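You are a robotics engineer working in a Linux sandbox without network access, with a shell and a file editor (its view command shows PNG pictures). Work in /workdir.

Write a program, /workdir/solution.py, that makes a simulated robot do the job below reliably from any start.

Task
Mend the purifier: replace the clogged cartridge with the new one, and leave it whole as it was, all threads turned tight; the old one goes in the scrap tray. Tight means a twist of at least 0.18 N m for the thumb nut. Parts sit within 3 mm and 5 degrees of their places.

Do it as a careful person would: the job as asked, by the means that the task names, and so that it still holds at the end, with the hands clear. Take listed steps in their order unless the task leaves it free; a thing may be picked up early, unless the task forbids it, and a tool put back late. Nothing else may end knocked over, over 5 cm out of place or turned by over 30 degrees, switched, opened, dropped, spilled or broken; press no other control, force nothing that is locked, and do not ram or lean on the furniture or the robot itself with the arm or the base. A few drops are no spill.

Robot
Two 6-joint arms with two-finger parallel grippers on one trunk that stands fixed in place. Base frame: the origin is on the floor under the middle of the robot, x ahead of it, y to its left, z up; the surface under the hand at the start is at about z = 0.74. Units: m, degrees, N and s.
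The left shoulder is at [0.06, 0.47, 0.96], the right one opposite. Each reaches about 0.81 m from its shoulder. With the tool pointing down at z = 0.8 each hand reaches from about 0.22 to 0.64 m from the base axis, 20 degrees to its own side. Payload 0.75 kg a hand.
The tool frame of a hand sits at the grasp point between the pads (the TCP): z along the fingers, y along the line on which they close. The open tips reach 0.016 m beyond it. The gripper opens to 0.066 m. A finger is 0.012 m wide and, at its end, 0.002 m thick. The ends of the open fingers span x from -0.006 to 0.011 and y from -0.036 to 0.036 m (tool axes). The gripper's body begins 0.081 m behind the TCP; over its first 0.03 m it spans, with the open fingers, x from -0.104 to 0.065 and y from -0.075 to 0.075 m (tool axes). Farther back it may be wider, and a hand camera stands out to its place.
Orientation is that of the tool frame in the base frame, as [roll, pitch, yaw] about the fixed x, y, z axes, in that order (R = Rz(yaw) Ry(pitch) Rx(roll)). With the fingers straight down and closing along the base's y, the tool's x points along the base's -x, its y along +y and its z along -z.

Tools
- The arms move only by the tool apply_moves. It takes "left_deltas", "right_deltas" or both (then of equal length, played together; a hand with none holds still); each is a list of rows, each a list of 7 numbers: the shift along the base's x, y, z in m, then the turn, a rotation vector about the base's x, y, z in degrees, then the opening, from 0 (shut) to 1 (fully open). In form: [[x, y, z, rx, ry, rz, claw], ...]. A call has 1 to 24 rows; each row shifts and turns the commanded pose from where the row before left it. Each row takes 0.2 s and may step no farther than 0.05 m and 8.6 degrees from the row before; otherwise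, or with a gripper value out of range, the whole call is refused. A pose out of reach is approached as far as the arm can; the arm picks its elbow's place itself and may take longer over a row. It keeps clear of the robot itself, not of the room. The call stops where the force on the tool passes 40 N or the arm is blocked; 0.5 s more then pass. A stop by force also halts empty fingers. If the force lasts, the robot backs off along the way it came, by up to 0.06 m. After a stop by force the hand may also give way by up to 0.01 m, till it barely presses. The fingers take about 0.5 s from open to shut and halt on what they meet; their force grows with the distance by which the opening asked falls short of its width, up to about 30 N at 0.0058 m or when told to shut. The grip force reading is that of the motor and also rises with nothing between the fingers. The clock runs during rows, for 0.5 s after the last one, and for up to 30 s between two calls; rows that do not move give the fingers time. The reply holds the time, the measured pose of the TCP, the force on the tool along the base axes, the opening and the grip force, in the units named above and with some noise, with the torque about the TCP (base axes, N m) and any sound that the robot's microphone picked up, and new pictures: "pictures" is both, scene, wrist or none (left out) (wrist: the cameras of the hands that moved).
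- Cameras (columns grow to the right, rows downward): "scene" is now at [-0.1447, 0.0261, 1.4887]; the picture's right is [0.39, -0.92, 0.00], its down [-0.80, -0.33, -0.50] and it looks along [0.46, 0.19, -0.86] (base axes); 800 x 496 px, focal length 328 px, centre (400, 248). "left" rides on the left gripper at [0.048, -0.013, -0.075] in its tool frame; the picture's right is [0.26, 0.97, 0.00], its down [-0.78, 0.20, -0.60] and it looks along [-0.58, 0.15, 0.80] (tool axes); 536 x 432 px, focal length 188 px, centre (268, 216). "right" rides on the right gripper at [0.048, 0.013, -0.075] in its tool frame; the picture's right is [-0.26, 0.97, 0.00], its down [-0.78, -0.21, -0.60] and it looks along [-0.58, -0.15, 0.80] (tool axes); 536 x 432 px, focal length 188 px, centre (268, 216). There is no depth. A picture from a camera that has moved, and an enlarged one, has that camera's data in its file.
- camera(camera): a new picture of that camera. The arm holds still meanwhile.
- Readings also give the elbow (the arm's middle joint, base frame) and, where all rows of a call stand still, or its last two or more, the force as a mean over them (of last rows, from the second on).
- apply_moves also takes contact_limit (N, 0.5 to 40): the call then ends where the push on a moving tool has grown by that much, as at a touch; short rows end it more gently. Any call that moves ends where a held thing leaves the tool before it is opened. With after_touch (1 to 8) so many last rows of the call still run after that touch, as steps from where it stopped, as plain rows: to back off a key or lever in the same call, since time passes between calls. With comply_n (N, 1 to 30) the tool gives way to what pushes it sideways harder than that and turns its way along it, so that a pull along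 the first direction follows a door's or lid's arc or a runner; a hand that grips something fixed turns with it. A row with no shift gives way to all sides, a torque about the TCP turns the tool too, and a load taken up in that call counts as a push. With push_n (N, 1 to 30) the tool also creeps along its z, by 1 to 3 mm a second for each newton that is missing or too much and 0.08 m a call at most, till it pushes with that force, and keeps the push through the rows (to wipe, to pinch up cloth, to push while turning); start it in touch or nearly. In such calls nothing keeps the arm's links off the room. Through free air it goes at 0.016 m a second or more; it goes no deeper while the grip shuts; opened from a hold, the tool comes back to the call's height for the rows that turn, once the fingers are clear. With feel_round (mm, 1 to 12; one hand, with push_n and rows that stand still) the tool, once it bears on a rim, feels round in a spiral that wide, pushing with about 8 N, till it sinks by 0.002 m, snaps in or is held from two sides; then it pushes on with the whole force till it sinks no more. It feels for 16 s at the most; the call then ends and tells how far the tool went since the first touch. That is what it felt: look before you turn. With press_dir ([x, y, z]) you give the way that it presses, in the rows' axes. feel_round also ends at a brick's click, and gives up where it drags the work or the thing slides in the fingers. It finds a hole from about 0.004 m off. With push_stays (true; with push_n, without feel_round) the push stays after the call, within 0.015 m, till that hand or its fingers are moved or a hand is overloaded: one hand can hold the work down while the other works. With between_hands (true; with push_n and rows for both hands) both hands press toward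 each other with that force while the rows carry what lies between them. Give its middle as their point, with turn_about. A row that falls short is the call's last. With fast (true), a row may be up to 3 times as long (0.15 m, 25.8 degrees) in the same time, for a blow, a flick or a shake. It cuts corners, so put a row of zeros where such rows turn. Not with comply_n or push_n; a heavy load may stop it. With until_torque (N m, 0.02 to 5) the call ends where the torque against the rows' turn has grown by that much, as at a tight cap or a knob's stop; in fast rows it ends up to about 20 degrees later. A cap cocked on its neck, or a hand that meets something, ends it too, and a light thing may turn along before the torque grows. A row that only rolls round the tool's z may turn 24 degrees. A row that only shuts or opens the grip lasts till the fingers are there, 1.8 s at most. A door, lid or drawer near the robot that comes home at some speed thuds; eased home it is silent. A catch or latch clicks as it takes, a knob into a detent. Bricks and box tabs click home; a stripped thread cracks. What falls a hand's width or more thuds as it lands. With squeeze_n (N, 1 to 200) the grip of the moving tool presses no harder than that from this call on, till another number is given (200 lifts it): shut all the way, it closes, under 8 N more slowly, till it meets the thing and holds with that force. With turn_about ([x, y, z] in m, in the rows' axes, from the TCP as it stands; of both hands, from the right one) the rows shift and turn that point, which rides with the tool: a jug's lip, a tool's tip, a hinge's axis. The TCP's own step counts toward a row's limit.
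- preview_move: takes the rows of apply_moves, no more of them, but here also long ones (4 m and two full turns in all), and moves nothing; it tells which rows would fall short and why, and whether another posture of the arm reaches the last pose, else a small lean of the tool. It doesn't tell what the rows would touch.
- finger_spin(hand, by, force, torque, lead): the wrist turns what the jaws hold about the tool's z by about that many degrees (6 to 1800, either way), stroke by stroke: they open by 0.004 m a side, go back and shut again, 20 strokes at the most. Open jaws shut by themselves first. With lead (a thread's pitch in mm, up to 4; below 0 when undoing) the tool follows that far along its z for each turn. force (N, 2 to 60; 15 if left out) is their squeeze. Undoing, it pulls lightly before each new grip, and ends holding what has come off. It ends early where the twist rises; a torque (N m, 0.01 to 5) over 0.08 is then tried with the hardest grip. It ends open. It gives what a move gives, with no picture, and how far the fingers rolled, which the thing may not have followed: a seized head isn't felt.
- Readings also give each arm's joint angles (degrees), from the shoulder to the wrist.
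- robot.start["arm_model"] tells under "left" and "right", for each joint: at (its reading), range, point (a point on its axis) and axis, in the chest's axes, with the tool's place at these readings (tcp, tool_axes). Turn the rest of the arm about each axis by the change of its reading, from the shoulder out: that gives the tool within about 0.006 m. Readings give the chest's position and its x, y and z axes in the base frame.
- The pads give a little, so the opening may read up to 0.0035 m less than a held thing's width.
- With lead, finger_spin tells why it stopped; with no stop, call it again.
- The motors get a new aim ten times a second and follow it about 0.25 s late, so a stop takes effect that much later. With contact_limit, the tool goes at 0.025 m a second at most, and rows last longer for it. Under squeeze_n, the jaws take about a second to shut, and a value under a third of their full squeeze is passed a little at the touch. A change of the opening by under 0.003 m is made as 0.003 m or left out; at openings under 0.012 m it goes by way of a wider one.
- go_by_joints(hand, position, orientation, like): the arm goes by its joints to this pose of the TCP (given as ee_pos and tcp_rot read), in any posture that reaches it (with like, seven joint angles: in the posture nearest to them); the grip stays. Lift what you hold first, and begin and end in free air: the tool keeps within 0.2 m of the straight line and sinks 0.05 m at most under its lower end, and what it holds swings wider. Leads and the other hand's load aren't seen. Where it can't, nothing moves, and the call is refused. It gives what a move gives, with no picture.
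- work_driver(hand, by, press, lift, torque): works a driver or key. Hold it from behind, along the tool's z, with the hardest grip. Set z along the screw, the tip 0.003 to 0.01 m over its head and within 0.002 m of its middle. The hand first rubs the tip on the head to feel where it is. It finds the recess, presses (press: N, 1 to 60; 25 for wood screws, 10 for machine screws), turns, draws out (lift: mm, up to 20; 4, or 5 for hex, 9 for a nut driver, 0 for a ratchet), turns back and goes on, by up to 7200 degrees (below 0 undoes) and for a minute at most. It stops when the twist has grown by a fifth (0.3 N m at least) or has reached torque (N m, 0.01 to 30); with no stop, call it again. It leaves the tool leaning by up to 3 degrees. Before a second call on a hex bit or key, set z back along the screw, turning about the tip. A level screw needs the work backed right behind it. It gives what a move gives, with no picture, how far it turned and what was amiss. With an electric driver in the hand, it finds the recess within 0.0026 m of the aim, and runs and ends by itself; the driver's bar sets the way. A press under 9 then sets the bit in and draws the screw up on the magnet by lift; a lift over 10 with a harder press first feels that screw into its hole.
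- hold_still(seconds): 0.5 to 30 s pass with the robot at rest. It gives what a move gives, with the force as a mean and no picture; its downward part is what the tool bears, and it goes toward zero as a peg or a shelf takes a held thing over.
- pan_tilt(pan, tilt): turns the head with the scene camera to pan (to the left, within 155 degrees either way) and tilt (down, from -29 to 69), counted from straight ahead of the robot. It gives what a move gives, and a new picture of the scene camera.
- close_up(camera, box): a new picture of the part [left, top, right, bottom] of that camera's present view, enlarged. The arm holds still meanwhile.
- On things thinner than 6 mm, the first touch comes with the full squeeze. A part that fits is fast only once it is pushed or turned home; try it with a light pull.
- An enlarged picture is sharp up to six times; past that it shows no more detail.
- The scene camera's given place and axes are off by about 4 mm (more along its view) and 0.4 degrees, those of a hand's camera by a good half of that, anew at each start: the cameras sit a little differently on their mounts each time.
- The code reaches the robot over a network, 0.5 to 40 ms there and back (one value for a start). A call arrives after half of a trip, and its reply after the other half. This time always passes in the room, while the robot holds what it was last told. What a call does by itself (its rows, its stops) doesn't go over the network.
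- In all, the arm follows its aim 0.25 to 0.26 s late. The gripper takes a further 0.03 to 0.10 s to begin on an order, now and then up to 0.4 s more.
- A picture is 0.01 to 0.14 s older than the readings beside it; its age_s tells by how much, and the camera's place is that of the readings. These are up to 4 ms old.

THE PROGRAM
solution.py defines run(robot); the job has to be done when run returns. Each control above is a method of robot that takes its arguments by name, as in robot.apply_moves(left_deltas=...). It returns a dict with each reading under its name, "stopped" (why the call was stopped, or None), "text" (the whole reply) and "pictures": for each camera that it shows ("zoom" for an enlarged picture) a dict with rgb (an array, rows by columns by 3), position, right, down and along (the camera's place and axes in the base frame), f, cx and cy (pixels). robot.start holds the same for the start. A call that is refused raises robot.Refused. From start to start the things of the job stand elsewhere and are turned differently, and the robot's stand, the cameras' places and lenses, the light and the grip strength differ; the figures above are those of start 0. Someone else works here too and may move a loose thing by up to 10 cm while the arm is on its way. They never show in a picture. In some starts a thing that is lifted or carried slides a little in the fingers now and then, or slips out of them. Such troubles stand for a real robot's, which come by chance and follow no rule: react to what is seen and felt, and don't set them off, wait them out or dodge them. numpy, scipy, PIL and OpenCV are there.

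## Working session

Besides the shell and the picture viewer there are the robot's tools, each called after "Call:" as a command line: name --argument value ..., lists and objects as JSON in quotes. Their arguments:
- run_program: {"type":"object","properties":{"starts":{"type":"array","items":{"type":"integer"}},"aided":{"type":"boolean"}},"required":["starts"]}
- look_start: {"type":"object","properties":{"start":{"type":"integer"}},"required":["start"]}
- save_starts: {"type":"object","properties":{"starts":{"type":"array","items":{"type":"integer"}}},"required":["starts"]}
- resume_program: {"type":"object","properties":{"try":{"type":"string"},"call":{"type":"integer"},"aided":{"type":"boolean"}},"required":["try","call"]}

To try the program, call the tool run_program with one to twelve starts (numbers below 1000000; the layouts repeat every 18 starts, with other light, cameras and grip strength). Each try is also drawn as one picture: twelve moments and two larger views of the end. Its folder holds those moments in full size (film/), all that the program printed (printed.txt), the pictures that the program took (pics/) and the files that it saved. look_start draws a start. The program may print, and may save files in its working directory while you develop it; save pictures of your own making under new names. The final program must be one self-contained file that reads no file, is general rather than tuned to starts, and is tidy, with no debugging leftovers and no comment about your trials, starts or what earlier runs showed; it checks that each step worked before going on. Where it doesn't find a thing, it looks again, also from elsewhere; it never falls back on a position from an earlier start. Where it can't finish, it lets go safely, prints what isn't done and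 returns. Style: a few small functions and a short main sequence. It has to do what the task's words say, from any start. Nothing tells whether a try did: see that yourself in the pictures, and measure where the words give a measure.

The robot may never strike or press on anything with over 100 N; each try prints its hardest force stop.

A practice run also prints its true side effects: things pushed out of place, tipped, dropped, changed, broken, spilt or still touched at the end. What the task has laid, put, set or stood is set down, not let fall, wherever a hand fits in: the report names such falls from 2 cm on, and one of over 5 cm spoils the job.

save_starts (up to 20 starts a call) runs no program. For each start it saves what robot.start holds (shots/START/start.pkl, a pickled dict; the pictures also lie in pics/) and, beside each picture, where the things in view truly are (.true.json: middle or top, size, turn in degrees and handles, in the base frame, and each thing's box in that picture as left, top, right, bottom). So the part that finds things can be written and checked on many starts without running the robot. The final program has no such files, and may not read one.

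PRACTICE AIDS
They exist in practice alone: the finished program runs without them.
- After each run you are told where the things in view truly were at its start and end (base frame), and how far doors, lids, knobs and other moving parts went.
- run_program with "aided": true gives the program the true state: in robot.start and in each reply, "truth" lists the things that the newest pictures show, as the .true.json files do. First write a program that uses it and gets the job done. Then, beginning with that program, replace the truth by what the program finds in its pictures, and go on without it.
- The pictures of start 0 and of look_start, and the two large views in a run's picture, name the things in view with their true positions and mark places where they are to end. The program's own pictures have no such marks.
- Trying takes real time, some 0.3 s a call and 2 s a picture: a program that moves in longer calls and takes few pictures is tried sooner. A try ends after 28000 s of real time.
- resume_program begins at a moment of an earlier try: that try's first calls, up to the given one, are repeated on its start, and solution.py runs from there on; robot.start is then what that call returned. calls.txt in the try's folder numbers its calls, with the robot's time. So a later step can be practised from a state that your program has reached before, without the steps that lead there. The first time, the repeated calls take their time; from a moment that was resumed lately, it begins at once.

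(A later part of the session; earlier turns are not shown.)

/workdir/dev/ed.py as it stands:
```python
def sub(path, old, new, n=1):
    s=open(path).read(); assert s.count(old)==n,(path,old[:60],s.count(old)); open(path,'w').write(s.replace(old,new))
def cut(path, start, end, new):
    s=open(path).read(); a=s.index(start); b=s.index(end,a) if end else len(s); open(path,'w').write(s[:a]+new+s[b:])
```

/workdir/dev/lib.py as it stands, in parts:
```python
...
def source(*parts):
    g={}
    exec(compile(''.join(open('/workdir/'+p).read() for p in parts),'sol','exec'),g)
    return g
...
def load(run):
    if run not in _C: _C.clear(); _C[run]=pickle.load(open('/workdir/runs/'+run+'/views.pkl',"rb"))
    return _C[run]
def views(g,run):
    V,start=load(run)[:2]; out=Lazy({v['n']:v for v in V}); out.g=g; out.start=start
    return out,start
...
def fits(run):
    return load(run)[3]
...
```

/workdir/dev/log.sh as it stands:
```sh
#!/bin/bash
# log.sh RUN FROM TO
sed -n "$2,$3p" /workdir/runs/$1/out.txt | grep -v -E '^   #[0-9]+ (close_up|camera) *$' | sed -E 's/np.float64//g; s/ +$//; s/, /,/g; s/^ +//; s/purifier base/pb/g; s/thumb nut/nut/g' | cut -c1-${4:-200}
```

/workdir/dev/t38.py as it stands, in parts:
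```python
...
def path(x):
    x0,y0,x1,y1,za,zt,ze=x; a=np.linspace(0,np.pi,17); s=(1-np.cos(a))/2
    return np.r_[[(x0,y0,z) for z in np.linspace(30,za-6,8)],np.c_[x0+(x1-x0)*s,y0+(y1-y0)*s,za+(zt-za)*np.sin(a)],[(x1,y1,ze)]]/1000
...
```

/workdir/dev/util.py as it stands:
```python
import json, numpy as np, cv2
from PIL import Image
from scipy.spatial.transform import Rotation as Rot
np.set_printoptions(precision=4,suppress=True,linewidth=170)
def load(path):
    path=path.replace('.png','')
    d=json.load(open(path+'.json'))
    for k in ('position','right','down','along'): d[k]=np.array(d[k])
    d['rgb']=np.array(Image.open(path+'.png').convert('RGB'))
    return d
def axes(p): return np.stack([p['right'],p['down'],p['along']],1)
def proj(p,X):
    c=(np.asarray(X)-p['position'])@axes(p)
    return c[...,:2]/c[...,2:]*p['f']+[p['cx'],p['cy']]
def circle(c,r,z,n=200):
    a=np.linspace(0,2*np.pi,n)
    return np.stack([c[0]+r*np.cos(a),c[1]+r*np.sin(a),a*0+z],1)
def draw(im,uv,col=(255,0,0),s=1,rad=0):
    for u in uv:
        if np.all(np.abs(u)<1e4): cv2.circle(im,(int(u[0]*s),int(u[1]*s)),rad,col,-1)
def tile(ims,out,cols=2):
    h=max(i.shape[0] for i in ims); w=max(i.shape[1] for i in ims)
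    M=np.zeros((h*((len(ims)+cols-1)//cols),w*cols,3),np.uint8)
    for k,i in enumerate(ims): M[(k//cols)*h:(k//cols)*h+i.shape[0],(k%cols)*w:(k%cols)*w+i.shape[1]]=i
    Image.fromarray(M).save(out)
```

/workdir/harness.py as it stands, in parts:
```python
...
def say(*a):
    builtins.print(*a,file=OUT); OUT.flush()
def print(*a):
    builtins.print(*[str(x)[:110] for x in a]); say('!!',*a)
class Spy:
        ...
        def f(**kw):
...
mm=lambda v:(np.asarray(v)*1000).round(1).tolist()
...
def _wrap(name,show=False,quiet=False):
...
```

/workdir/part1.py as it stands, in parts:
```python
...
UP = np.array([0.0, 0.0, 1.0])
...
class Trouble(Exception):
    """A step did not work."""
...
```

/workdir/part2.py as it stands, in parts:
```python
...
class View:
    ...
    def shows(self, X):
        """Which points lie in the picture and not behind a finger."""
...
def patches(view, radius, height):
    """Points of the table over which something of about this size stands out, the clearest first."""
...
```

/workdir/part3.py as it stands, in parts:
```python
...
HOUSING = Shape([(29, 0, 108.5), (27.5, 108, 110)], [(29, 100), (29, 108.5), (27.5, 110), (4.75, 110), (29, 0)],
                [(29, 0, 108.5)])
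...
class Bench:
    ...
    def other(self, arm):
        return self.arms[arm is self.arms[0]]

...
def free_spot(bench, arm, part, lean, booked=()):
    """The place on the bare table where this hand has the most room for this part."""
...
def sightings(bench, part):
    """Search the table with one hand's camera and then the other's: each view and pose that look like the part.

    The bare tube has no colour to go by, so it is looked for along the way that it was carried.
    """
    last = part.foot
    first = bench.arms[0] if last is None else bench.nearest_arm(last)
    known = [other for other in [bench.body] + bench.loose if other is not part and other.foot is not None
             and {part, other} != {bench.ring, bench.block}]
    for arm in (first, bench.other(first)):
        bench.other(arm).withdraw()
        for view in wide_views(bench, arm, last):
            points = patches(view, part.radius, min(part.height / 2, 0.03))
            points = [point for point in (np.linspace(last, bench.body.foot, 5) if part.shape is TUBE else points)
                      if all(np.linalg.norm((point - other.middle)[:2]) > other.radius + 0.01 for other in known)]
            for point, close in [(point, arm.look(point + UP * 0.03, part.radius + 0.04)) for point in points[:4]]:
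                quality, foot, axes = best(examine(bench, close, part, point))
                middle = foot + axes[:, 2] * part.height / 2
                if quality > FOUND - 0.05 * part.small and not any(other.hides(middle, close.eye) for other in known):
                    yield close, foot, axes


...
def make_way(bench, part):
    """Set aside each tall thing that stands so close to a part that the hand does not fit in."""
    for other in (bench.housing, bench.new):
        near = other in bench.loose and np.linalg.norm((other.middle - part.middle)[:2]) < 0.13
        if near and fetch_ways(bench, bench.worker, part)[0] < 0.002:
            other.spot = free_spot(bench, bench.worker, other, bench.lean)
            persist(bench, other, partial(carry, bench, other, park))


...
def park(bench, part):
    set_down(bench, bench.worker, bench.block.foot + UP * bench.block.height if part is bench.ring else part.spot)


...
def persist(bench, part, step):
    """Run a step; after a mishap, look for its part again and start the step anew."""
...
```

Call:
run_program --starts '[24,27,20,26,28,29]' --aided true

```text
start 24: the program ran to its end; ended at 799 s after 735 calls; force stops 0; side effects: none; picture: runs/034_start24/film.png
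truly, at the start (base frame, m): purifier base middle [0.413, -0.058, 0.811], turned -92.0 degrees; centring ring middle [0.413, -0.051, 0.766], turned -92.0 degrees; centring ring middle [0.413, -0.051, 0.834], turned -92.0 degrees; carbon block middle [0.413, -0.051, 0.849], turned -92.0 degrees; clear housing middle [0.413, -0.051, 0.812], turned -92.0 degrees; housing lid middle [0.413, -0.051, 0.864], turned -92.0 degrees; new cartridge middle [0.498, 0.174, 0.759], turned -50.0 degrees; thumb nut middle [0.413, -0.051, 0.879], turned -92.0 degrees; clogged cartridge middle [0.413, -0.051, 0.8], turned -92.0 degrees; filter scrap top [0.375, -0.411, 0.744], turned -85.0 degrees; leaflet middle [0.61, -0.274, 0.873], turned -93.0 degrees; scrap tray middle [0.375, -0.411, 0.755], turned -85.0 degrees; parts board middle [0.419, 0.102, 0.752], turned -56.0 degrees
truly, at the end (base frame, m):

start 27: the program ran to its end; ended at 815 s after 725 calls; force stops 0; side effects: none; picture: runs/034_start27/film.png
truly, at the start (base frame, m): purifier base middle [0.426, -0.132, 0.811], turned -139.0 degrees; centring ring middle [0.432, -0.127, 0.766], turned -139.0 degrees; centring ring middle [0.432, -0.127, 0.834], turned -139.0 degrees; carbon block middle [0.432, -0.127, 0.849], turned -139.0 degrees; clear housing middle [0.432, -0.127, 0.812], turned -139.0 degrees; housing lid middle [0.432, -0.127, 0.864], turned -139.0 degrees; new cartridge middle [0.428, 0.143, 0.78], turned -37.0 degrees; thumb nut middle [0.432, -0.127, 0.879], turned -139.0 degrees; clogged cartridge middle [0.432, -0.127, 0.8], turned -139.0 degrees; filter scrap top [0.443, -0.374, 0.744], turned -98.0 degrees; parts board middle [0.477, 0.137, 0.752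], turned -110.0 degrees; scrap tray middle [0.443, -0.374, 0.755], turned -98.0 degrees; leaflet middle [0.659, -0.265, 0.873], turned -94.0 degrees
truly, at the end (base frame, m):

start 20: the program ran to its end; ended at 798 s after 719 calls; force stops 0; side effects: none; picture: runs/034_start20/film.png
truly, at the start (base frame, m): purifier base middle [0.378, -0.032, 0.811], turned -63.0 degrees; centring ring middle [0.375, -0.025, 0.766], turned -63.0 degrees; centring ring middle [0.375, -0.025, 0.834], turned -63.0 degrees; carbon block middle [0.375, -0.025, 0.849], turned -63.0 degrees; clear housing middle [0.375, -0.025, 0.812], turned -63.0 degrees; housing lid middle [0.375, -0.025, 0.864], turned -63.0 degrees; new cartridge middle [0.476, 0.297, 0.78], turned 63.0 degrees; thumb nut middle [0.375, -0.025, 0.879], turned -63.0 degrees; clogged cartridge middle [0.375, -0.025, 0.8], turned -63.0 degrees; filter scrap top [0.415, -0.267, 0.744], turned -92.0 degrees; parts board middle [0.501, 0.253, 0.752], turned -122.0 degrees; scrap tray middle [0.415, -0.267, 0.755], turned -92.0 degrees; leaflet middle [0.661, -0.204, 0.873], turned -83.0 degrees
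truly, at the end (base frame, m):

start 26: the program ran to its end; ended at 1286 s after 1472 calls; force stops 0; side effects: none; picture: runs/034_start26/film.png
truly, at the start (base frame, m): purifier base middle [0.424, 0.094, 0.811], turned -24.0 degrees; centring ring middle [0.417, 0.097, 0.766], turned -24.0 degrees; centring ring middle [0.417, 0.097, 0.834], turned -24.0 degrees; carbon block middle [0.417, 0.097, 0.849], turned -24.0 degrees; clear housing middle [0.417, 0.097, 0.812], turned -24.0 degrees; housing lid middle [0.417, 0.097, 0.864], turned -24.0 degrees; new cartridge middle [0.403, 0.359, 0.759], turned 173.0 degrees; thumb nut middle [0.417, 0.097, 0.879], turned -24.0 degrees; clogged cartridge middle [0.417, 0.097, 0.8], turned -24.0 degrees; filter scrap top [0.339, -0.302, 0.744], turned -83.0 degrees; leaflet middle [0.546, -0.222, 0.873], turned -88.0 degrees; parts board middle [0.373, 0.253, 0.752], turned -90.0 degrees; scrap tray middle [0.339, -0.302, 0.755], turned -83.0 degrees
truly, at the end (base frame, m):

start 28: the program ran to its end; ended at 1024 s after 919 calls; force stops 0; side effects: none; picture: runs/034_start28/film.png
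truly, at the start (base frame, m): purifier base middle [0.474, 0.122, 0.811], turned -113.0 degrees; centring ring middle [0.477, 0.129, 0.766], turned -113.0 degrees; centring ring middle [0.477, 0.129, 0.834], turned -113.0 degrees; carbon block middle [0.477, 0.129, 0.849], turned -113.0 degrees; clear housing middle [0.477, 0.129, 0.812], turned -113.0 degrees; housing lid middle [0.477, 0.129, 0.864], turned -113.0 degrees; new cartridge middle [0.386, 0.312, 0.78], turned -8.0 degrees; thumb nut middle [0.477, 0.129, 0.879], turned -113.0 degrees; clogged cartridge middle [0.477, 0.129, 0.8], turned -113.0 degrees; filter scrap top [0.328, -0.251, 0.744], turned -75.0 degrees; parts board middle [0.364, 0.284, 0.752], turned -89.0 degrees; leaflet middle [0.56, -0.196, 0.873], turned -93.0 degrees; scrap tray middle [0.328, -0.251, 0.755], turned -75.0 degrees; blue towel middle [0.789, 0.232, 0.77], its own corners [[0.863, 0.337, 0.754], [0.781, 0.25, 0.741], [0.786, 0.086, 0.741], [0.717, 0.266, 0.741]], 15% lying open
truly, at the end (base frame, m): purifier base middle [0.474, 0.122, 0.811], turned -113.0 degrees; centring ring middle [0.477, 0.128, 0.766], turned -113.0 degrees; centring ring middle [0.477, 0.128, 0.834], turned -113.0 degrees; carbon block middle [0.477, 0.128, 0.849], turned -113.0 degrees; clear housing middle [0.319, 0.131, 0.79], turned -120.0 degrees; housing lid middle [0.319, 0.131, 0.842], turned -119.0 degrees; new cartridge middle [0.386, 0.312, 0.78], turned -8.0 degrees; thumb nut middle [0.467, 0.379, 0.747], turned 153.0 degrees; clogged cartridge middle [0.477, 0.128, 0.8], turned -113.0 degrees; filter scrap top [0.328, -0.251, 0.744], turned -75.0 degrees; parts board middle [0.364, 0.284, 0.752], turned -89.0 degrees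; scrap tray middle [0.328, -0.251, 0.755], turned -75.0 degrees; leaflet middle [0.56, -0.196, 0.873], turned -93.0 degrees

start 29: the program ran to its end; ended at 1156 s after 1346 calls; force stops 0; side effects: none; picture: runs/034_start29/film.png
truly, at the start (base frame, m): purifier base middle [0.354, 0.022, 0.811], turned -75.0 degrees; centring ring middle [0.352, 0.029, 0.766], turned -75.0 degrees; centring ring middle [0.352, 0.029, 0.834], turned -75.0 degrees; carbon block middle [0.352, 0.029, 0.849], turned -75.0 degrees; clear housing middle [0.352, 0.029, 0.812], turned -75.0 degrees; housing lid middle [0.352, 0.029, 0.864], turned -75.0 degrees; new cartridge middle [0.4, 0.278, 0.78], turned -64.0 degrees; thumb nut middle [0.352, 0.029, 0.879], turned -75.0 degrees; clogged cartridge middle [0.352, 0.029, 0.8], turned -75.0 degrees; filter scrap top [0.341, -0.286, 0.744], turned -102.0 degrees; leaflet middle [0.552, -0.209, 0.873], turned -91.0 degrees; scrap tray middle [0.341, -0.286, 0.755], turned -102.0 degrees; parts board middle [0.372, 0.251, 0.752], turned -98.0 degrees
truly, at the end (base frame, m): purifier base middle [0.354, 0.022, 0.811], turned -75.0 degrees; centring ring middle [0.352, 0.029, 0.766], turned -75.0 degrees; centring ring middle [0.352, 0.029, 0.834], turned -75.0 degrees; carbon block middle [0.352, 0.029, 0.849], turned -75.0 degrees; clear housing middle [0.267, 0.15, 0.79], turned -110.0 degrees; housing lid middle [0.495, 0.233, 0.748], turned -82.0 degrees; new cartridge middle [0.4, 0.278, 0.78], turned -64.0 degrees; thumb nut middle [0.501, 0.323, 0.747], turned -154.0 degrees; clogged cartridge middle [0.352, 0.029, 0.8], turned -75.0 degrees; filter scrap top [0.341, -0.286, 0.744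], turned -102.0 degrees; scrap tray middle [0.341, -0.286, 0.755], turned -102.0 degrees; parts board middle [0.372, 0.251, 0.752], turned -98.0 degrees; leaflet middle [0.552, -0.209, 0.873], turned -91.0 degrees
```

```bash
cd /workdir && cp dev/solution_final_v13.py solution.py; for s in 24 27 20 26 28 29; do echo "=== $s"; grep -E "^< confirm|^ABSENT|^FALSE|^none|^!!|^RECOVERED|Traceback|Error|^> recheck|^< tray_m" runs/034_start$s/out.txt | sed -E 's/np.float64//g; s/np.(True|False)_/\1/g; s/thumb nut/nut/g; s/, /,/g; s/< confirm//' | cut -c1-130 | awk '/^ \(False/{n++; next} {if(n)print "  ["n" rejected]"; n=0; print}' | uniq -c | sed -E 's/^ +1 //' | head -48; done
```

```text
=== 24
< tray_middle (array([ 0.37 ,-0.415, 0.744]),(0.045),45)
< tray_middle (array([ 0.385,-0.405, 0.744]),(0.055),47)
 (True,'new cartridge','left',[477.3,161.7,759.3],True,False,[(0.27),(0.65)],[('new cartridge',[0.498,0.174,0.759],-50.0,90)])
ABSENT nut
none: the nut is nowhere to be seen
!! Mishap: stale on purpose
  [1 rejected]
!! Mishap: the nut is nowhere to be seen
> recheck  nut
 (True,'new cartridge','right',[317.7,-271.1,743.0],False,False,[(0.26),(0.74)],[('new cartridge',[0.311,-0.276,0.77],113.0,180)])
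 (True,'housing','right',[299.2,-91.5,740.0],False,False,[(0.84),(0.74)],[])
 (True,'nut','right',[378.9,-548.8,737.3],False,False,[(0.71),(0.63)],[('nut',[0.367,-0.552,0.747],91.0,0)])
RECOVERED stale
!! Mishap: beside the tray on purpose
 (True,'nut','right',[303.3,-373.8,735.7],False,False,[(0.68),(0.59)],[('nut',[0.293,-0.378,0.747],111.0,0)])
RECOVERED tray1
!! Mishap: beside the tray on purpose
 (True,'nut','right',[309.5,-327.0,734.8],False,False,[(0.68),(0.61)],[('nut',[0.3,-0.332,0.747],89.0,0)])
RECOVERED tray2
=== 27
< tray_middle (array([ 0.41 ,-0.415, 0.744]),(0.025),30)
< tray_middle (array([ 0.45 ,-0.385, 0.744]),(0.057008771254956896),48)
 (True,'new cartridge','left',[437.2,142.5,753.4],False,False,[(0.41),(0.74)],[('new cartridge',[0.428,0.143,0.78],-37.0,0)])
ABSENT nut
  [2 rejected]
none: the nut is nowhere to be seen
!! Mishap: stale on purpose
  [2 rejected]
!! Mishap: the nut is nowhere to be seen
> recheck  nut
 (True,'new cartridge','right',[321.4,-470.7,741.9],False,False,[(0.24),(0.77)],[('new cartridge',[0.318,-0.467,0.77],86.0,178)])
 (True,'housing','right',[311.3,-108.9,741.4],False,False,[(0.82),(0.76)],[])
 (True,'nut','right',[379.2,-550.8,736.1],False,False,[(0.71),(0.6)],[('nut',[0.432,-0.127,0.879],-139.0,0)])
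RECOVERED stale
!! Mishap: beside the tray on purpose
 (True,'nut','right',[370.2,-431.3,736.2],False,False,[(0.7),(0.64)],[('nut',[0.432,-0.127,0.879],-139.0,0)])
RECOVERED tray1
!! Mishap: beside the tray on purpose
 (True,'nut','right',[393.5,-285.1,736.4],False,False,[(0.75),(0.65)],[('nut',[0.432,-0.127,0.879],-139.0,0)])
 (True,'nut','right',[540.4,-562.1,738.1],False,False,[(0.73),(0.67)],[('nut',[0.432,-0.127,0.879],-139.0,0)])
RECOVERED tray2
=== 20
< tray_middle (array([ 0.405,-0.23 , 0.744]),(0.035355339059327376),41)
< tray_middle (array([ 0.42 ,-0.27 , 0.744]),(0.06),47)
 (True,'new cartridge','left',[478.5,298.4,750.7],False,False,[(0.46),(0.77)],[('new cartridge',[0.476,0.297,0.78],63.0,0)])
ABSENT nut
  [3 rejected]
none: the nut is nowhere to be seen
!! Mishap: stale on purpose
  [2 rejected]
!! Mishap: the nut is nowhere to be seen
> recheck  nut
 (True,'new cartridge','right',[318.8,-469.8,742.4],False,False,[(0.22),(0.76)],[('new cartridge',[0.316,-0.469,0.77],6.0,179)])
 (True,'housing','right',[319.7,-150.3,741.0],False,False,[(0.74),(0.73)],[])
 (True,'nut','right',[381.9,-549.7,735.5],False,False,[(0.71),(0.64)],[('nut',[0.375,-0.025,0.879],-63.0,0)])
RECOVERED stale
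!! Mishap: beside the tray on purpose
 (True,'nut','right',[345.7,-310.0,735.3],False,False,[(0.7),(0.61)],[('nut',[0.375,-0.025,0.879],-63.0,0)])
RECOVERED tray1
!! Mishap: beside the tray on purpose
 (True,'nut','right',[352.1,-193.1,735.5],False,False,[(0.71),(0.64)],[('nut',[0.375,-0.025,0.879],-63.0,0)])
RECOVERED tray2
=== 26
< tray_middle (array([ 0.345,-0.3  , 0.744]),(0.055226805085936304),48)
 (True,'new cartridge','left',[413.2,327.4,762.1],True,False,[(0.32),(0.74)],[('new cartridge',[0.403,0.359,0.759],173.0,91)])
ABSENT nut
  [4 rejected]
none: the nut is nowhere to be seen
!! Mishap: stale on purpose
  [4 rejected]
!! Mishap: the nut is nowhere to be seen
> recheck  nut
 (True,'new cartridge','left',[298.8,317.5,742.8],False,False,[(0.26),(0.74)],[('new cartridge',[0.287,0.32,0.77],102.0,179)])
  [4 rejected]
!! Mishap: the nut is nowhere to be seen
> recheck  nut
 (True,'new cartridge','left',[298.7,317.8,743.1],False,False,[(0.26),(0.7)],[('new cartridge',[0.287,0.32,0.77],102.0,179)])
  [3 rejected]
!! Mishap: the nut is nowhere to be seen
> recheck  nut
 (True,'new cartridge','left',[299.3,317.9,743.2],False,False,[(0.27),(0.72)],[('new cartridge',[0.287,0.32,0.77],102.0,179)])
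  [4 rejected]
!! Mishap: the nut is nowhere to be seen
> recheck  nut
 (True,'new cartridge','left',[298.8,317.6,743.0],False,False,[(0.26),(0.72)],[('new cartridge',[0.287,0.32,0.77],102.0,179)])
  [2 rejected]
!! Mishap: the nut is nowhere to be seen
> recheck  nut
 (True,'new cartridge','left',[299.1,317.5,743.1],False,False,[(0.27),(0.71)],[('new cartridge',[0.287,0.32,0.77],102.0,179)])
  [2 rejected]
!! Mishap: the nut is nowhere to be seen
!! Not done: stale; tray1; tray2
=== 28
< tray_middle (array([ 0.325,-0.25 , 0.744]),(0.05590169943749475),46)
 (True,'new cartridge','left',[386.7,313.3,753.5],False,False,[(0.53),(0.78)],[('new cartridge',[0.386,0.312,0.78],-8.0,0)])
ABSENT nut
  [2 rejected]
none: the nut is nowhere to be seen
!! Mishap: stale on purpose
  [2 rejected]
!! Mishap: the nut is nowhere to be seen
> recheck  nut
 (True,'new cartridge','left',[387.0,313.5,753.8],False,False,[(0.24),(0.8)],[('new cartridge',[0.386,0.312,0.78],-8.0,0)])
 (True,'housing','left',[320.4,130.9,740.4],False,False,[(0.83),(0.81)],[])
 (True,'nut','left',[471.4,380.1,738.3],False,False,[(0.7),(0.56)],[('nut',[0.469,0.379,0.747],103.0,0)])
RECOVERED stale
!! Mishap: the nut slipped out of the fingers
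 (True,'nut','left',[362.0,149.1,736.5],False,False,[(0.62),(0.59)],[('nut',[0.359,0.15,0.747],159.0,0)])
RECOVERED tray1
!! Mishap: the fingers missed the nut
  [3 rejected]
!! Mishap: the nut is nowhere to be seen
> recheck  nut
 (True,'new cartridge','left',[386.9,313.2,753.3],False,False,[(0.22),(0.77)],[('new cartridge',[0.386,0.312,0.78],-8.0,0)])
 (True,'housing','left',[531.3,348.0,740.5],False,False,[(0.7),(0.79)],[])
 (True,'nut','left',[476.1,377.4,740.2],False,False,[(0.7),(0.62)],[('nut',[0.474,0.377,0.747],-66.0,0)])
 (True,'nut','left',[300.1,351.0,737.0],False,False,[(0.7),(0.63)],[('nut',[0.297,0.351,0.747],-141.0,0)])
!! Mishap: the nut slipped out of the fingers
> recheck  nut
 (True,'new cartridge','left',[386.8,313.3,753.7],False,False,[(0.23),(0.77)],[('new cartridge',[0.386,0.312,0.78],-8.0,0)])
 (True,'housing','left',[532.0,348.2,740.5],False,False,[(0.79),(0.78)],[])
 (True,'nut','left',[468.8,339.4,738.8],False,False,[(0.69),(0.62)],[('nut',[0.466,0.339,0.747],162.0,0)])
RECOVERED tray2
=== 29
< tray_middle (array([ 0.35 ,-0.285, 0.744]),(0.057008771254956896),47)
 (True,'new cartridge','left',[400.3,282.6,752.1],False,False,[(0.57),(0.79)],[('new cartridge',[0.4,0.278,0.78],-64.0,0)])
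ABSENT nut
  [3 rejected]
none: the nut is nowhere to be seen
!! Mishap: the nut slipped out of the fingers
 (True,'nut','left',[500.8,329.5,737.2],False,False,[(0.72),(0.65)],[('nut',[0.5,0.322,0.747],-154.0,0)])
!! Mishap: the housing slipped out from under its lid
!! Mishap: stale on purpose
  [2 rejected]
!! Mishap: the nut is nowhere to be seen
> recheck  nut
 (True,'new cartridge','left',[399.7,282.5,752.3],False,False,[(0.22),(0.79)],[('new cartridge',[0.4,0.278,0.78],-64.0,0)])
  [2 rejected]
!! Mishap: the nut is nowhere to be seen
> recheck  nut
 (True,'new cartridge','left',[400.0,282.9,752.4],False,False,[(0.23),(0.8)],[('new cartridge',[0.4,0.278,0.78],-64.0,0)])
  [2 rejected]
!! Mishap: the nut is nowhere to be seen
> recheck  nut
 (True,'new cartridge','left',[399.7,282.8,752.3],False,False,[(0.25),(0.81)],[('new cartridge',[0.4,0.278,0.78],-64.0,0)])
  [4 rejected]
!! Mishap: the nut is nowhere to be seen
> recheck  nut
 (True,'new cartridge','left',[400.4,282.7,752.2],False,False,[(0.22),(0.8)],[('new cartridge',[0.4,0.278,0.78],-64.0,0)])
  [3 rejected]
!! Mishap: the nut is nowhere to be seen
> recheck  nut
 (True,'new cartridge','left',[399.9,282.6,752.3],False,False,[(0.22),(0.79)],[('new cartridge',[0.4,0.278,0.78],-64.0,0)])
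  [3 rejected]
!! Mishap: the nut is nowhere to be seen
!! Not done: stale; tray1; tray2
```

```bash
cd /workdir && f=runs/034_start26/out.txt; grep -n "^> find " $f | head -8; a=$(grep -n "^> find .*housing" $f | head -1 | cut -d: -f1); grep -n -A14 "^> set_down" $f | grep -E "fit@" | tail -3 | cut -c1-120; dev/log.sh 034_start26 $a $((a+42)) 100; echo; f=runs/034_start28/out.txt; a=$(grep -n "fingers missed" $f | head -1 | cut -d: -f1); dev/log.sh 034_start28 $((a-60)) $((a+14)) 120 | grep -v go_by
```

```text
14:> find  purifier
103:> find  new cartridge
161:> find  thumb nut
884:> find  thumb nut
1314:> find  new cartridge
1335:> find  housing
1471:> find  thumb nut
1885:> find  new cartridge
> find  housing
#532 t=622.7 l p=[282.3,328.7,309.2] F=[1.8,-1.5,-0.6] Mz=0.05 j4=111.3 j7=-0.8 w=0.0432 {'position'
#533 t=625.6 l p=[333.6,36.1,309.1] F=[-4.1,6.3,-3.7] Mz=0.01 j4=38.9 j7=-0.4 w=0.0432
fit@535 q=0.18 moved=[-24.0,-23.4,-2.5] at=[526.0,246.6,3.5] axis=[-0.9,0.9,1000.0]
fit@536 q=0.28 moved=[0.4,-0.4,0.7] at=[175.4,44.6,6.7] axis=[0.4,-0.3,1000.0]
fit@537 q=0.13 moved=[4.2,7.9,0.6] at=[484.2,372.9,6.6] axis=[0.1,-0.1,1000.0]
fit@538 q=0.23 moved=[-11.4,-22.5,1.1] at=[458.6,-62.5,7.1] axis=[0.1,-0.1,1000.0]
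#539 t=626.9 l p=[333.5,36.1,309.5] F=[-2.7,4.1,-2.7] Mz=0.02 j4=38.8 j7=-0.4 w=0.0432 {'position': 
#540 t=630.0 l p=[310.1,99.8,319.9] F=[3.7,-4.0,1.9] Mz=0.02 j4=66.8 j7=55.4 w=0.0432
fit@542 q=0.20 moved=[-18.8,-8.0,-4.4] at=[546.2,252.0,1.6] axis=[-0.6,0.2,1000.0]
fit@543 q=0.30 moved=[0.2,-0.9,-2.3] at=[180.2,109.1,3.7] axis=[0.6,0.8,1000.0]
fit@544 q=0.23 moved=[-16.0,29.1,-5.5] at=[404.0,404.1,0.5] axis=[-0.1,-0.2,1000.0]
fit@545 q=0.30 moved=[26.3,-14.0,-2.4] at=[721.3,146.0,3.6] axis=[0.1,-0.1,1000.0]
#546 t=631.2 l p=[310.2,99.7,320.1] F=[-0.4,0.1,-1.0] Mz=-0.01 j4=66.8 j7=55.4 w=0.0432 {'position':
#547 t=633.2 l p=[359.2,219.9,321.8] F=[3.0,-3.2,1.8] Mz=0.03 j4=91.2 j7=44.2 w=0.0432
fit@549 q=0.19 moved=[-27.7,-3.7,4.1] at=[522.3,231.3,10.1] axis=[0.1,-0.9,1000.0]
fit@550 q=0.17 moved=[-17.1,9.6,-2.1] at=[647.9,404.6,3.9] axis=[-0.1,0.2,1000.0]
fit@551 q=0.35 moved=[17.0,19.9,-3.9] at=[552.0,404.9,2.1] axis=[-0.1,-0.1,1000.0]
fit@552 q=0.22 moved=[-14.2,-2.5,-1.3] at=[460.8,-32.5,4.7] axis=[-0.4,-0.3,1000.0]
#553 t=634.5 l p=[359.4,219.8,321.8] F=[2.5,-3.0,2.0] Mz=0.0 j4=91.2 j7=44.3 w=0.0432 {'position': [
#554 t=636.4 l p=[329.4,340.5,324.2] F=[2.7,-1.9,0.0] Mz=0.02 j4=103.0 j7=25.5 w=0.0432
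fit@556 q=0.29 moved=[8.6,-10.3,1.1] at=[483.6,-40.3,7.1] axis=[0.7,0.3,1000.0]
fit@557 q=0.19 moved=[-5.5,-6.8,-0.7] at=[479.5,393.2,5.3] axis=[-0.1,0.2,1000.0]

#581 t=663.7 l p=[376.2,173.9,183.9] F=[-3.0,2.9,-0.4] Mz=0.0 j4=92.0 j7=-118.1 w=0.0429
#582 t=665.4 l p=[360.8,147.8,183.8] F=[0.5,0.6,0.0] Mz=-0.01 j4=89.6 j7=-133.2 w=0.0429
#583 t=667.0 l p=[361.4,147.5,121.9] F=[-0.4,-0.6,0.6] Mz=-0.02 j4=95.3 j7=-133.6 w=0.0429
fit@584 q=0.48 moved=[-2.3,-0.4,-0.3] at=[359.7,148.7,-3.8] axis=[0.1,0.0,1000.0]
#585 t=668.9 l p=[358.5,150.4,52.4] F=[0.5,-0.3,1.4] Mz=0.04 j4=98.7 j7=-118.6 w=0.0429
fit@586 q=0.50 moved=[-0.7,-1.3,-1.1] at=[358.9,147.5,-5.0] axis=[0.3,0.3,1000.0]
#587 t=670.5 l p=[358.4,148.0,33.2] F=[-2.8,2.5,1.6] Mz=0.01 j4=98.4 j7=-118.3 w=0.0429
#588 t=671.7 l p=[358.8,146.4,21.0] F=[-0.4,-0.1,1.0] Mz=-0.01 j4=98.7 j7=-118.2 w=0.0429
#589 t=672.6 l p=[356.4,146.4,17.4] F=[-0.2,0.2,3.2] Mz=0.01 j4=98.7 j7=-118.0 w=0.0429
#590 t=673.6 l p=[356.4,146.4,17.4] F=[-0.6,1.4,4.6] Mz=0.02 j4=98.7 j7=-118.0 w=0.0429
#591 t=674.5 l p=[356.4,146.4,17.4] F=[-2.6,2.7,4.4] Mz=-0.01 j4=98.7 j7=-118.0 w=0.0429
#592 t=675.5 l p=[356.5,146.3,17.4] F=[-3.2,1.3,7.6] Mz=0.01 j4=98.7 j7=-118.0 w=0.0429
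#593 t=676.5 l p=[356.1,146.9,17.4] F=[3.2,-2.6,-1.4] Mz=0.0 j4=98.8 j7=-118.0 w=0.0429
> take  left nut
#594 t=678.0 l p=[355.4,146.5,17.6] F=[-1.4,-0.7,-0.2] Mz=-0.04 j4=98.8 j7=-118.5 w=0.0267 {'squeeze_n': 200}
< take ([3.8,0.0,22.6],[-5.0,-0.0,-1000.0])
#595 t=679.5 l p=[356.0,146.0,44.2] F=[0.8,-0.6,-3.6] Mz=0.02 j4=98.5 j7=-118.5 w=0.0267
RECOVERED tray1
> set_down  left
#596 t=681.7 l p=[357.5,145.5,184.9] F=[1.2,-1.7,-3.5] Mz=0.01 j4=89.5 j7=-118.6 w=0.0267
#597 t=682.4 l p=[357.6,145.5,185.1] F=[1.2,-1.5,-1.2] Mz=-0.01 j4=89.5 j7=-118.6 w=0.0267 {'position': [0.3581710747121
#598 t=687.8 l p=[472.4,378.0,185.6] F=[-4.3,1.3,-1.8] Mz=-0.01 j4=94.4 j7=-13.5 w=0.0267
#599 t=688.7 l p=[472.5,378.0,185.7] F=[-3.3,-1.1,-0.4] Mz=-0.03 j4=94.4 j7=-13.5 w=0.0267
#600 t=690.7 l p=[475.0,377.4,60.5] F=[-1.4,0.0,1.9] Mz=-0.05 j4=101.9 j7=-13.3 w=0.0265
< see_held ('nut',[3.8,0.0,22.6],[-5.0,-0.0,-1000.0],'q',[(0.28),(0.26)])
#602 t=692.5 l p=[474.8,377.9,35.2] F=[0.6,-0.1,1.4] Mz=-0.04 j4=102.6 j7=-13.5 w=0.0265
#603 t=693.4 l p=[471.6,378.5,33.4] F=[1.1,-0.3,-0.1] Mz=0.03 j4=103.0 j7=-13.6 w=0.0265
#604 t=694.3 l p=[472.3,379.1,33.4] F=[-1.1,0.2,0.9] Mz=0.02 j4=103.0 j7=-13.5 w=0.0265
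#605 t=695.3 l p=[472.5,378.7,33.3] F=[-0.7,0.2,0.4] Mz=-0.03 j4=103.0 j7=-13.5 w=0.0265
> lower left
#606 t=696.2 l p=[473.7,378.3,32.1] F=[1.3,-0.6,1.0] Mz=-0.03 j4=103.1 j7=-13.5 w=0.0265
#607 t=697.3 l p=[473.4,378.1,28.4] F=[1.4,-1.1,1.5] Mz=-0.02 j4=103.2 j7=-13.6 w=0.0265
#608 t=698.2 l p=[473.7,378.6,25.6] F=[-3.3,0.8,1.0] Mz=0.02 j4=103.1 j7=-13.8 w=0.0265
#609 t=699.2 l p=[475.0,378.4,25.1] F=[-4.8,1.4,7.2] Mz=-0.03 j4=103.0 j7=-13.8 w=0.0265
< lower (2.5,[470.0,380.0,0.0],[3.8,0.0,22.6])
#610 t=700.1 l p=[475.2,378.3,25.2] F=[-4.0,-0.4,4.2] Mz=-0.05 j4=103.0 j7=-13.8 w=0.0265
#611 t=701.7 l p=[474.6,378.2,25.3] F=[-1.4,0.0,-0.2] Mz=0.0 j4=103.0 j7=-14.0 w=0.0435 {'squeeze_n': 200}
#612 t=703.5 l p=[474.2,377.7,70.5] F=[0.0,0.3,-3.5] Mz=0.03 j4=102.4 j7=-13.8 w=0.0435
fit@613 q=0.53 moved=[4.5,-2.6,-2.5] at=[476.3,377.4,0.0] axis=[0.1,-0.2,1000.0]
> pick  left nut
#614 t=704.3 l p=[474.4,377.7,70.8] F=[-0.2,0.1,-2.9] Mz=0.04 j4=102.3 j7=-13.8 w=0.0435 {'squeeze_n': 200}
#615 t=705.9 l p=[478.2,374.6,122.7] F=[1.4,0.2,-1.7] Mz=0.01 j4=98.4 j7=-13.4 w=0.0435
fit@616 q=0.56 moved=[0.2,-0.2,-1.1] at=[476.5,377.2,-1.1] axis=[0.2,-0.5,1000.0]
#617 t=707.6 l p=[475.7,376.6,55.3] F=[0.5,0.1,1.6] Mz=-0.03 j4=101.8 j7=-13.5 w=0.0435
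fit@618 q=0.52 moved=[0.2,0.1,0.1] at=[476.7,377.3,-0.9] axis=[0.4,-0.9,1000.0]
#619 t=709.0 l p=[478.8,376.4,37.9] F=[-3.4,1.2,3.0] Mz=0.02 j4=101.3 j7=-13.5 w=0.0435
#620 t=710.4 l p=[483.4,376.0,37.0] F=[-10.5,2.8,23.8] Mz=-0.06 j4=101.3 j7=-13.8 w=0.0435
#621 t=711.7 l p=[485.2,375.0,36.8] F=[-8.7,2.2,25.1] Mz=-0.06 j4=101.3 j7=-14.0 w=0.0435
#622 t=712.7 l p=[481.0,376.4,37.3] F=[-2.6,0.6,20.6] Mz=-0.06 j4=100.7 j7=-14.0 w=0.0435
#623 t=713.6 l p=[479.4,376.9,37.6] F=[0.1,0.3,24.4] Mz=0.01 j4=100.7 j7=-13.6 w=0.0435
#624 t=714.5 l p=[479.3,376.9,37.6] F=[0.2,-0.3,24.8] Mz=-0.03 j4=100.7 j7=-13.6 w=0.0435
#625 t=715.5 l p=[479.8,376.6,37.8] F=[3.4,-1.4,-3.3] Mz=0.02 j4=101.0 j7=-13.6 w=0.0435
> take  left nut
#626 t=716.9 l p=[479.8,376.6,38.1] F=[3.5,-1.4,-2.7] Mz=0.02 j4=101.0 j7=-13.6 w=0.0 {'squeeze_n': 200}
!! Mishap: the fingers missed the nut
> back_off  left
#627 t=717.9 l p=[479.8,376.7,38.2] F=[4.0,-0.8,-2.2] Mz=0.02 j4=101.0 j7=-13.6 w=0.0446 {'squeeze_n': 200}
#628 t=720.0 l p=[479.4,377.3,88.1] F=[0.8,-0.4,-3.9] Mz=0.02 j4=99.8 j7=-13.7 w=0.0446
> back_off  right
> look_for  nut
> find  nut
#629 t=721.8 l p=[476.9,378.7,184.8] F=[0.4,-0.7,-1.9] Mz=0.01 j4=93.5 j7=-13.7 w=0.0446
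#630 t=722.5 l p=[476.9,378.8,185.0] F=[2.1,-0.4,0.8] Mz=-0.01 j4=93.5 j7=-13.7 w=0.0446 {'position': [0.478438141750587
#631 t=724.5 l p=[455.4,382.8,311.4] F=[0.7,-0.7,-2.6] Mz=-0.01 j4=80.8 j7=1.2 w=0.0446
```

```bash
cd /workdir && cat runs/0[123]*/printed.txt runs/03[34]*/out.txt | grep -h "not where it was" | sort | uniq -c; cd dev; cat > hp.py <<'E'
from lib import *
import re,glob,os
g=source('part1.py','part2.py','part3.py'); UP=g['UP']
res={h:[] for h in (0.03,0.055,0.08,0.095,0.105)}
for run in ['034_start%d'%s for s in (24,27,20,26,28)]+['033_start%d'%s for s in (26,23,24)]:
    W,start=views(g,run); V=load(run)[0]; F=fits(run)
    # the housing's place in the program's own reckoning, from good fits of it standing on the table
    H=[(f['n'],f['out'][1]) for f in F if len(f['shape'][1])==5 and abs(f['shape'][0][0][2]-0.1085)<1e-4 and f['out'][0]>0.62 and abs(f['out'][1][2]-0.74)<0.006]
    if not H: continue
    n0,foot=H[0]; n1=min([n for n,p in H if np.linalg.norm(p-foot)>0.02] or [1e9])
    if run=='034_start28': n1=560
    k=0; out={h:[] for h in res}
    for v in V:
        if v['pic']['f']>260 or not n0<v['n']<n1: continue
        w=W[v['n']]
        if not w.shows(np.array([foot+UP*0.02,foot+UP*0.11])).all(): continue
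        k+=1
        if k>14: break
        for h in res:
            P=g['patches'](w,0.029,h)[:5]
            d=np.linalg.norm((P-foot)[:,:2],axis=1).min() if len(P) else 9
            res[h].append(d); out[h].append(int(d*1000))
    print(run,foot,out[0.03],out[0.095])
for h,d in res.items(): print(h,len(d),(np.array(d)<0.025).mean().round(2),np.median(d).round(3))
E
python hp.py
```

```text
      5 !! Mishap: the thumb nut is not where it was
      1 6 the housing with its lid is not where it was
      1 <run_path>.Trouble: the purifier is not where it was
      1 ERR se Trouble("the purifier is not where it was")
     10 Mishap: the carbon block is not where it was
      1 Mishap: the lid is not where it was
      6 Mishap: the new cartridge is not where it was
      5 Mishap: the purifier is not where it was
     27 Mishap: the thumb nut is not where it was
034_start24 [ 0.2999 -0.0912  0.7403] [6, 56, 32, 49, 49, 70, 6] [3, 14, 8, 10, 8, 13, 3]
034_start27 [ 0.3112 -0.1079  0.7416] [11, 54, 26, 44, 57, 11, 52] [4, 8, 4, 8, 12, 4, 8]
034_start20 [ 0.3198 -0.1497  0.741 ] [28, 14, 36, 22, 57, 57, 28, 45, 35] [7, 0, 4, 10, 11, 5, 7, 14, 14]
034_start26 [0.4995 0.2295 0.7414] [78, 68, 72, 50, 53, 65, 83, 64, 72, 50, 53, 65, 78, 78] [5, 7, 7, 5, 11, 10, 11, 7, 7, 5, 11, 10, 5, 5]
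034_start28 [0.3204 0.1305 0.7409] [20, 25, 52, 25, 57, 61, 55, 17, 54] [4, 7, 7, 9, 10, 14, 5, 4, 7]
033_start26 [0.5003 0.3091 0.7408] [56, 56, 67] [10, 10, 10]
033_start23 [0.2615 0.2308 0.7395] [] []
033_start24 [ 0.3006 -0.0874  0.74  ] [] []
0.03 49 0.16 0.053
0.055 49 0.29 0.035
0.08 49 0.98 0.019
0.095 49 1.0 0.008
0.105 49 1.0 0.004
```

```bash
cd /workdir && python - <<'E'
import sys; sys.path.insert(0,'dev')
from ed import *
P='part3.py'
sub(P,'''    The bare tube has no colour to go by, so it is looked for along the way that it was carried.
''','''    The clear housing shows by its lid. The bare tube has no colour, so it is looked for along the way it was carried.
''')
sub(P,'''            points = patches(view, part.radius, min(part.height / 2, 0.03))
''','''            points = patches(view, part.radius, 0.105 if part.shape is HOUSING else min(part.height / 2, 0.03))
''')
sub(P,'''    """Set aside each tall thing that stands so close to a part that the hand does not fit in."""
''','''    """Set aside each tall thing that stands so close to a part that the hand does not fit in."""
    booked = [other for other in bench.stack + [part] if other.spot is not None]
''')
sub(P,'''free_spot(bench, bench.worker, other, bench.lean)
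            persist''','''free_spot(bench, bench.worker, other, bench.lean, booked)
            persist''')
E
cat > dev/exp_re2.py <<'E'


def print(*a): say('!!',*a)
_wrap('confirm',lambda r,a,p:(r,p.name,a.side,mm(p.foot),p.lying,p.upturned,[round(f['out'][0],2) for f in FITS[-2:]]))
_wrap('recheck')
_steps=steps
def steps(bench):
    S=_steps(bench); done=set()
    rng=np.random.default_rng(int(abs(bench.robot.start['left_ee_pos'][0])*1e4))
    def beside(other):
        def deliver(bench,part):
            arm=bench.worker
            if part.name not in done:
                done.add(part.name)
                if part is bench.nut:
                    # pretend that the hand does not fit in, so that the cartridge is set aside
                    park(bench,part); booked=[o for o in bench.stack+[part] if o.spot is not None]
                    other.spot=free_spot(bench,arm,other,bench.lean,booked); say('ASIDE',other.foot,other.spot,[(o.name,o.spot) for o in booked])
                    return persist(bench,other,partial(carry,bench,other,park))
            park(bench,part)
        return deliver
    def stale():
        a=rng.uniform(0,2*np.pi); bench.housing.foot=bench.housing.foot+0.09*np.array([abs(np.cos(a)),np.sin(a),0])*[1 if bench.housing.foot[0]<0.4 else -1,1,0]; say('STALE',bench.housing.foot)
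    def stale_step():
        if 'stale' not in done:
            done.add('stale'); stale(); raise Trouble('stale on purpose')
    S[3]=('nut',bench.nut,partial(carry,bench,bench.nut,beside(bench.new)))
    S.insert(11,('stale',bench.housing,stale_step))
    return S
E
cat part1.py part2.py part3.py > solution.py && python dev/undefined.py; cat part1.py part2.py part3.py harness.py dev/exp_re2.py > solution.py; python -c "import ast;ast.parse(open('/workdir/solution.py').read())"
```

```text
unused set() lines 1566 long []
```

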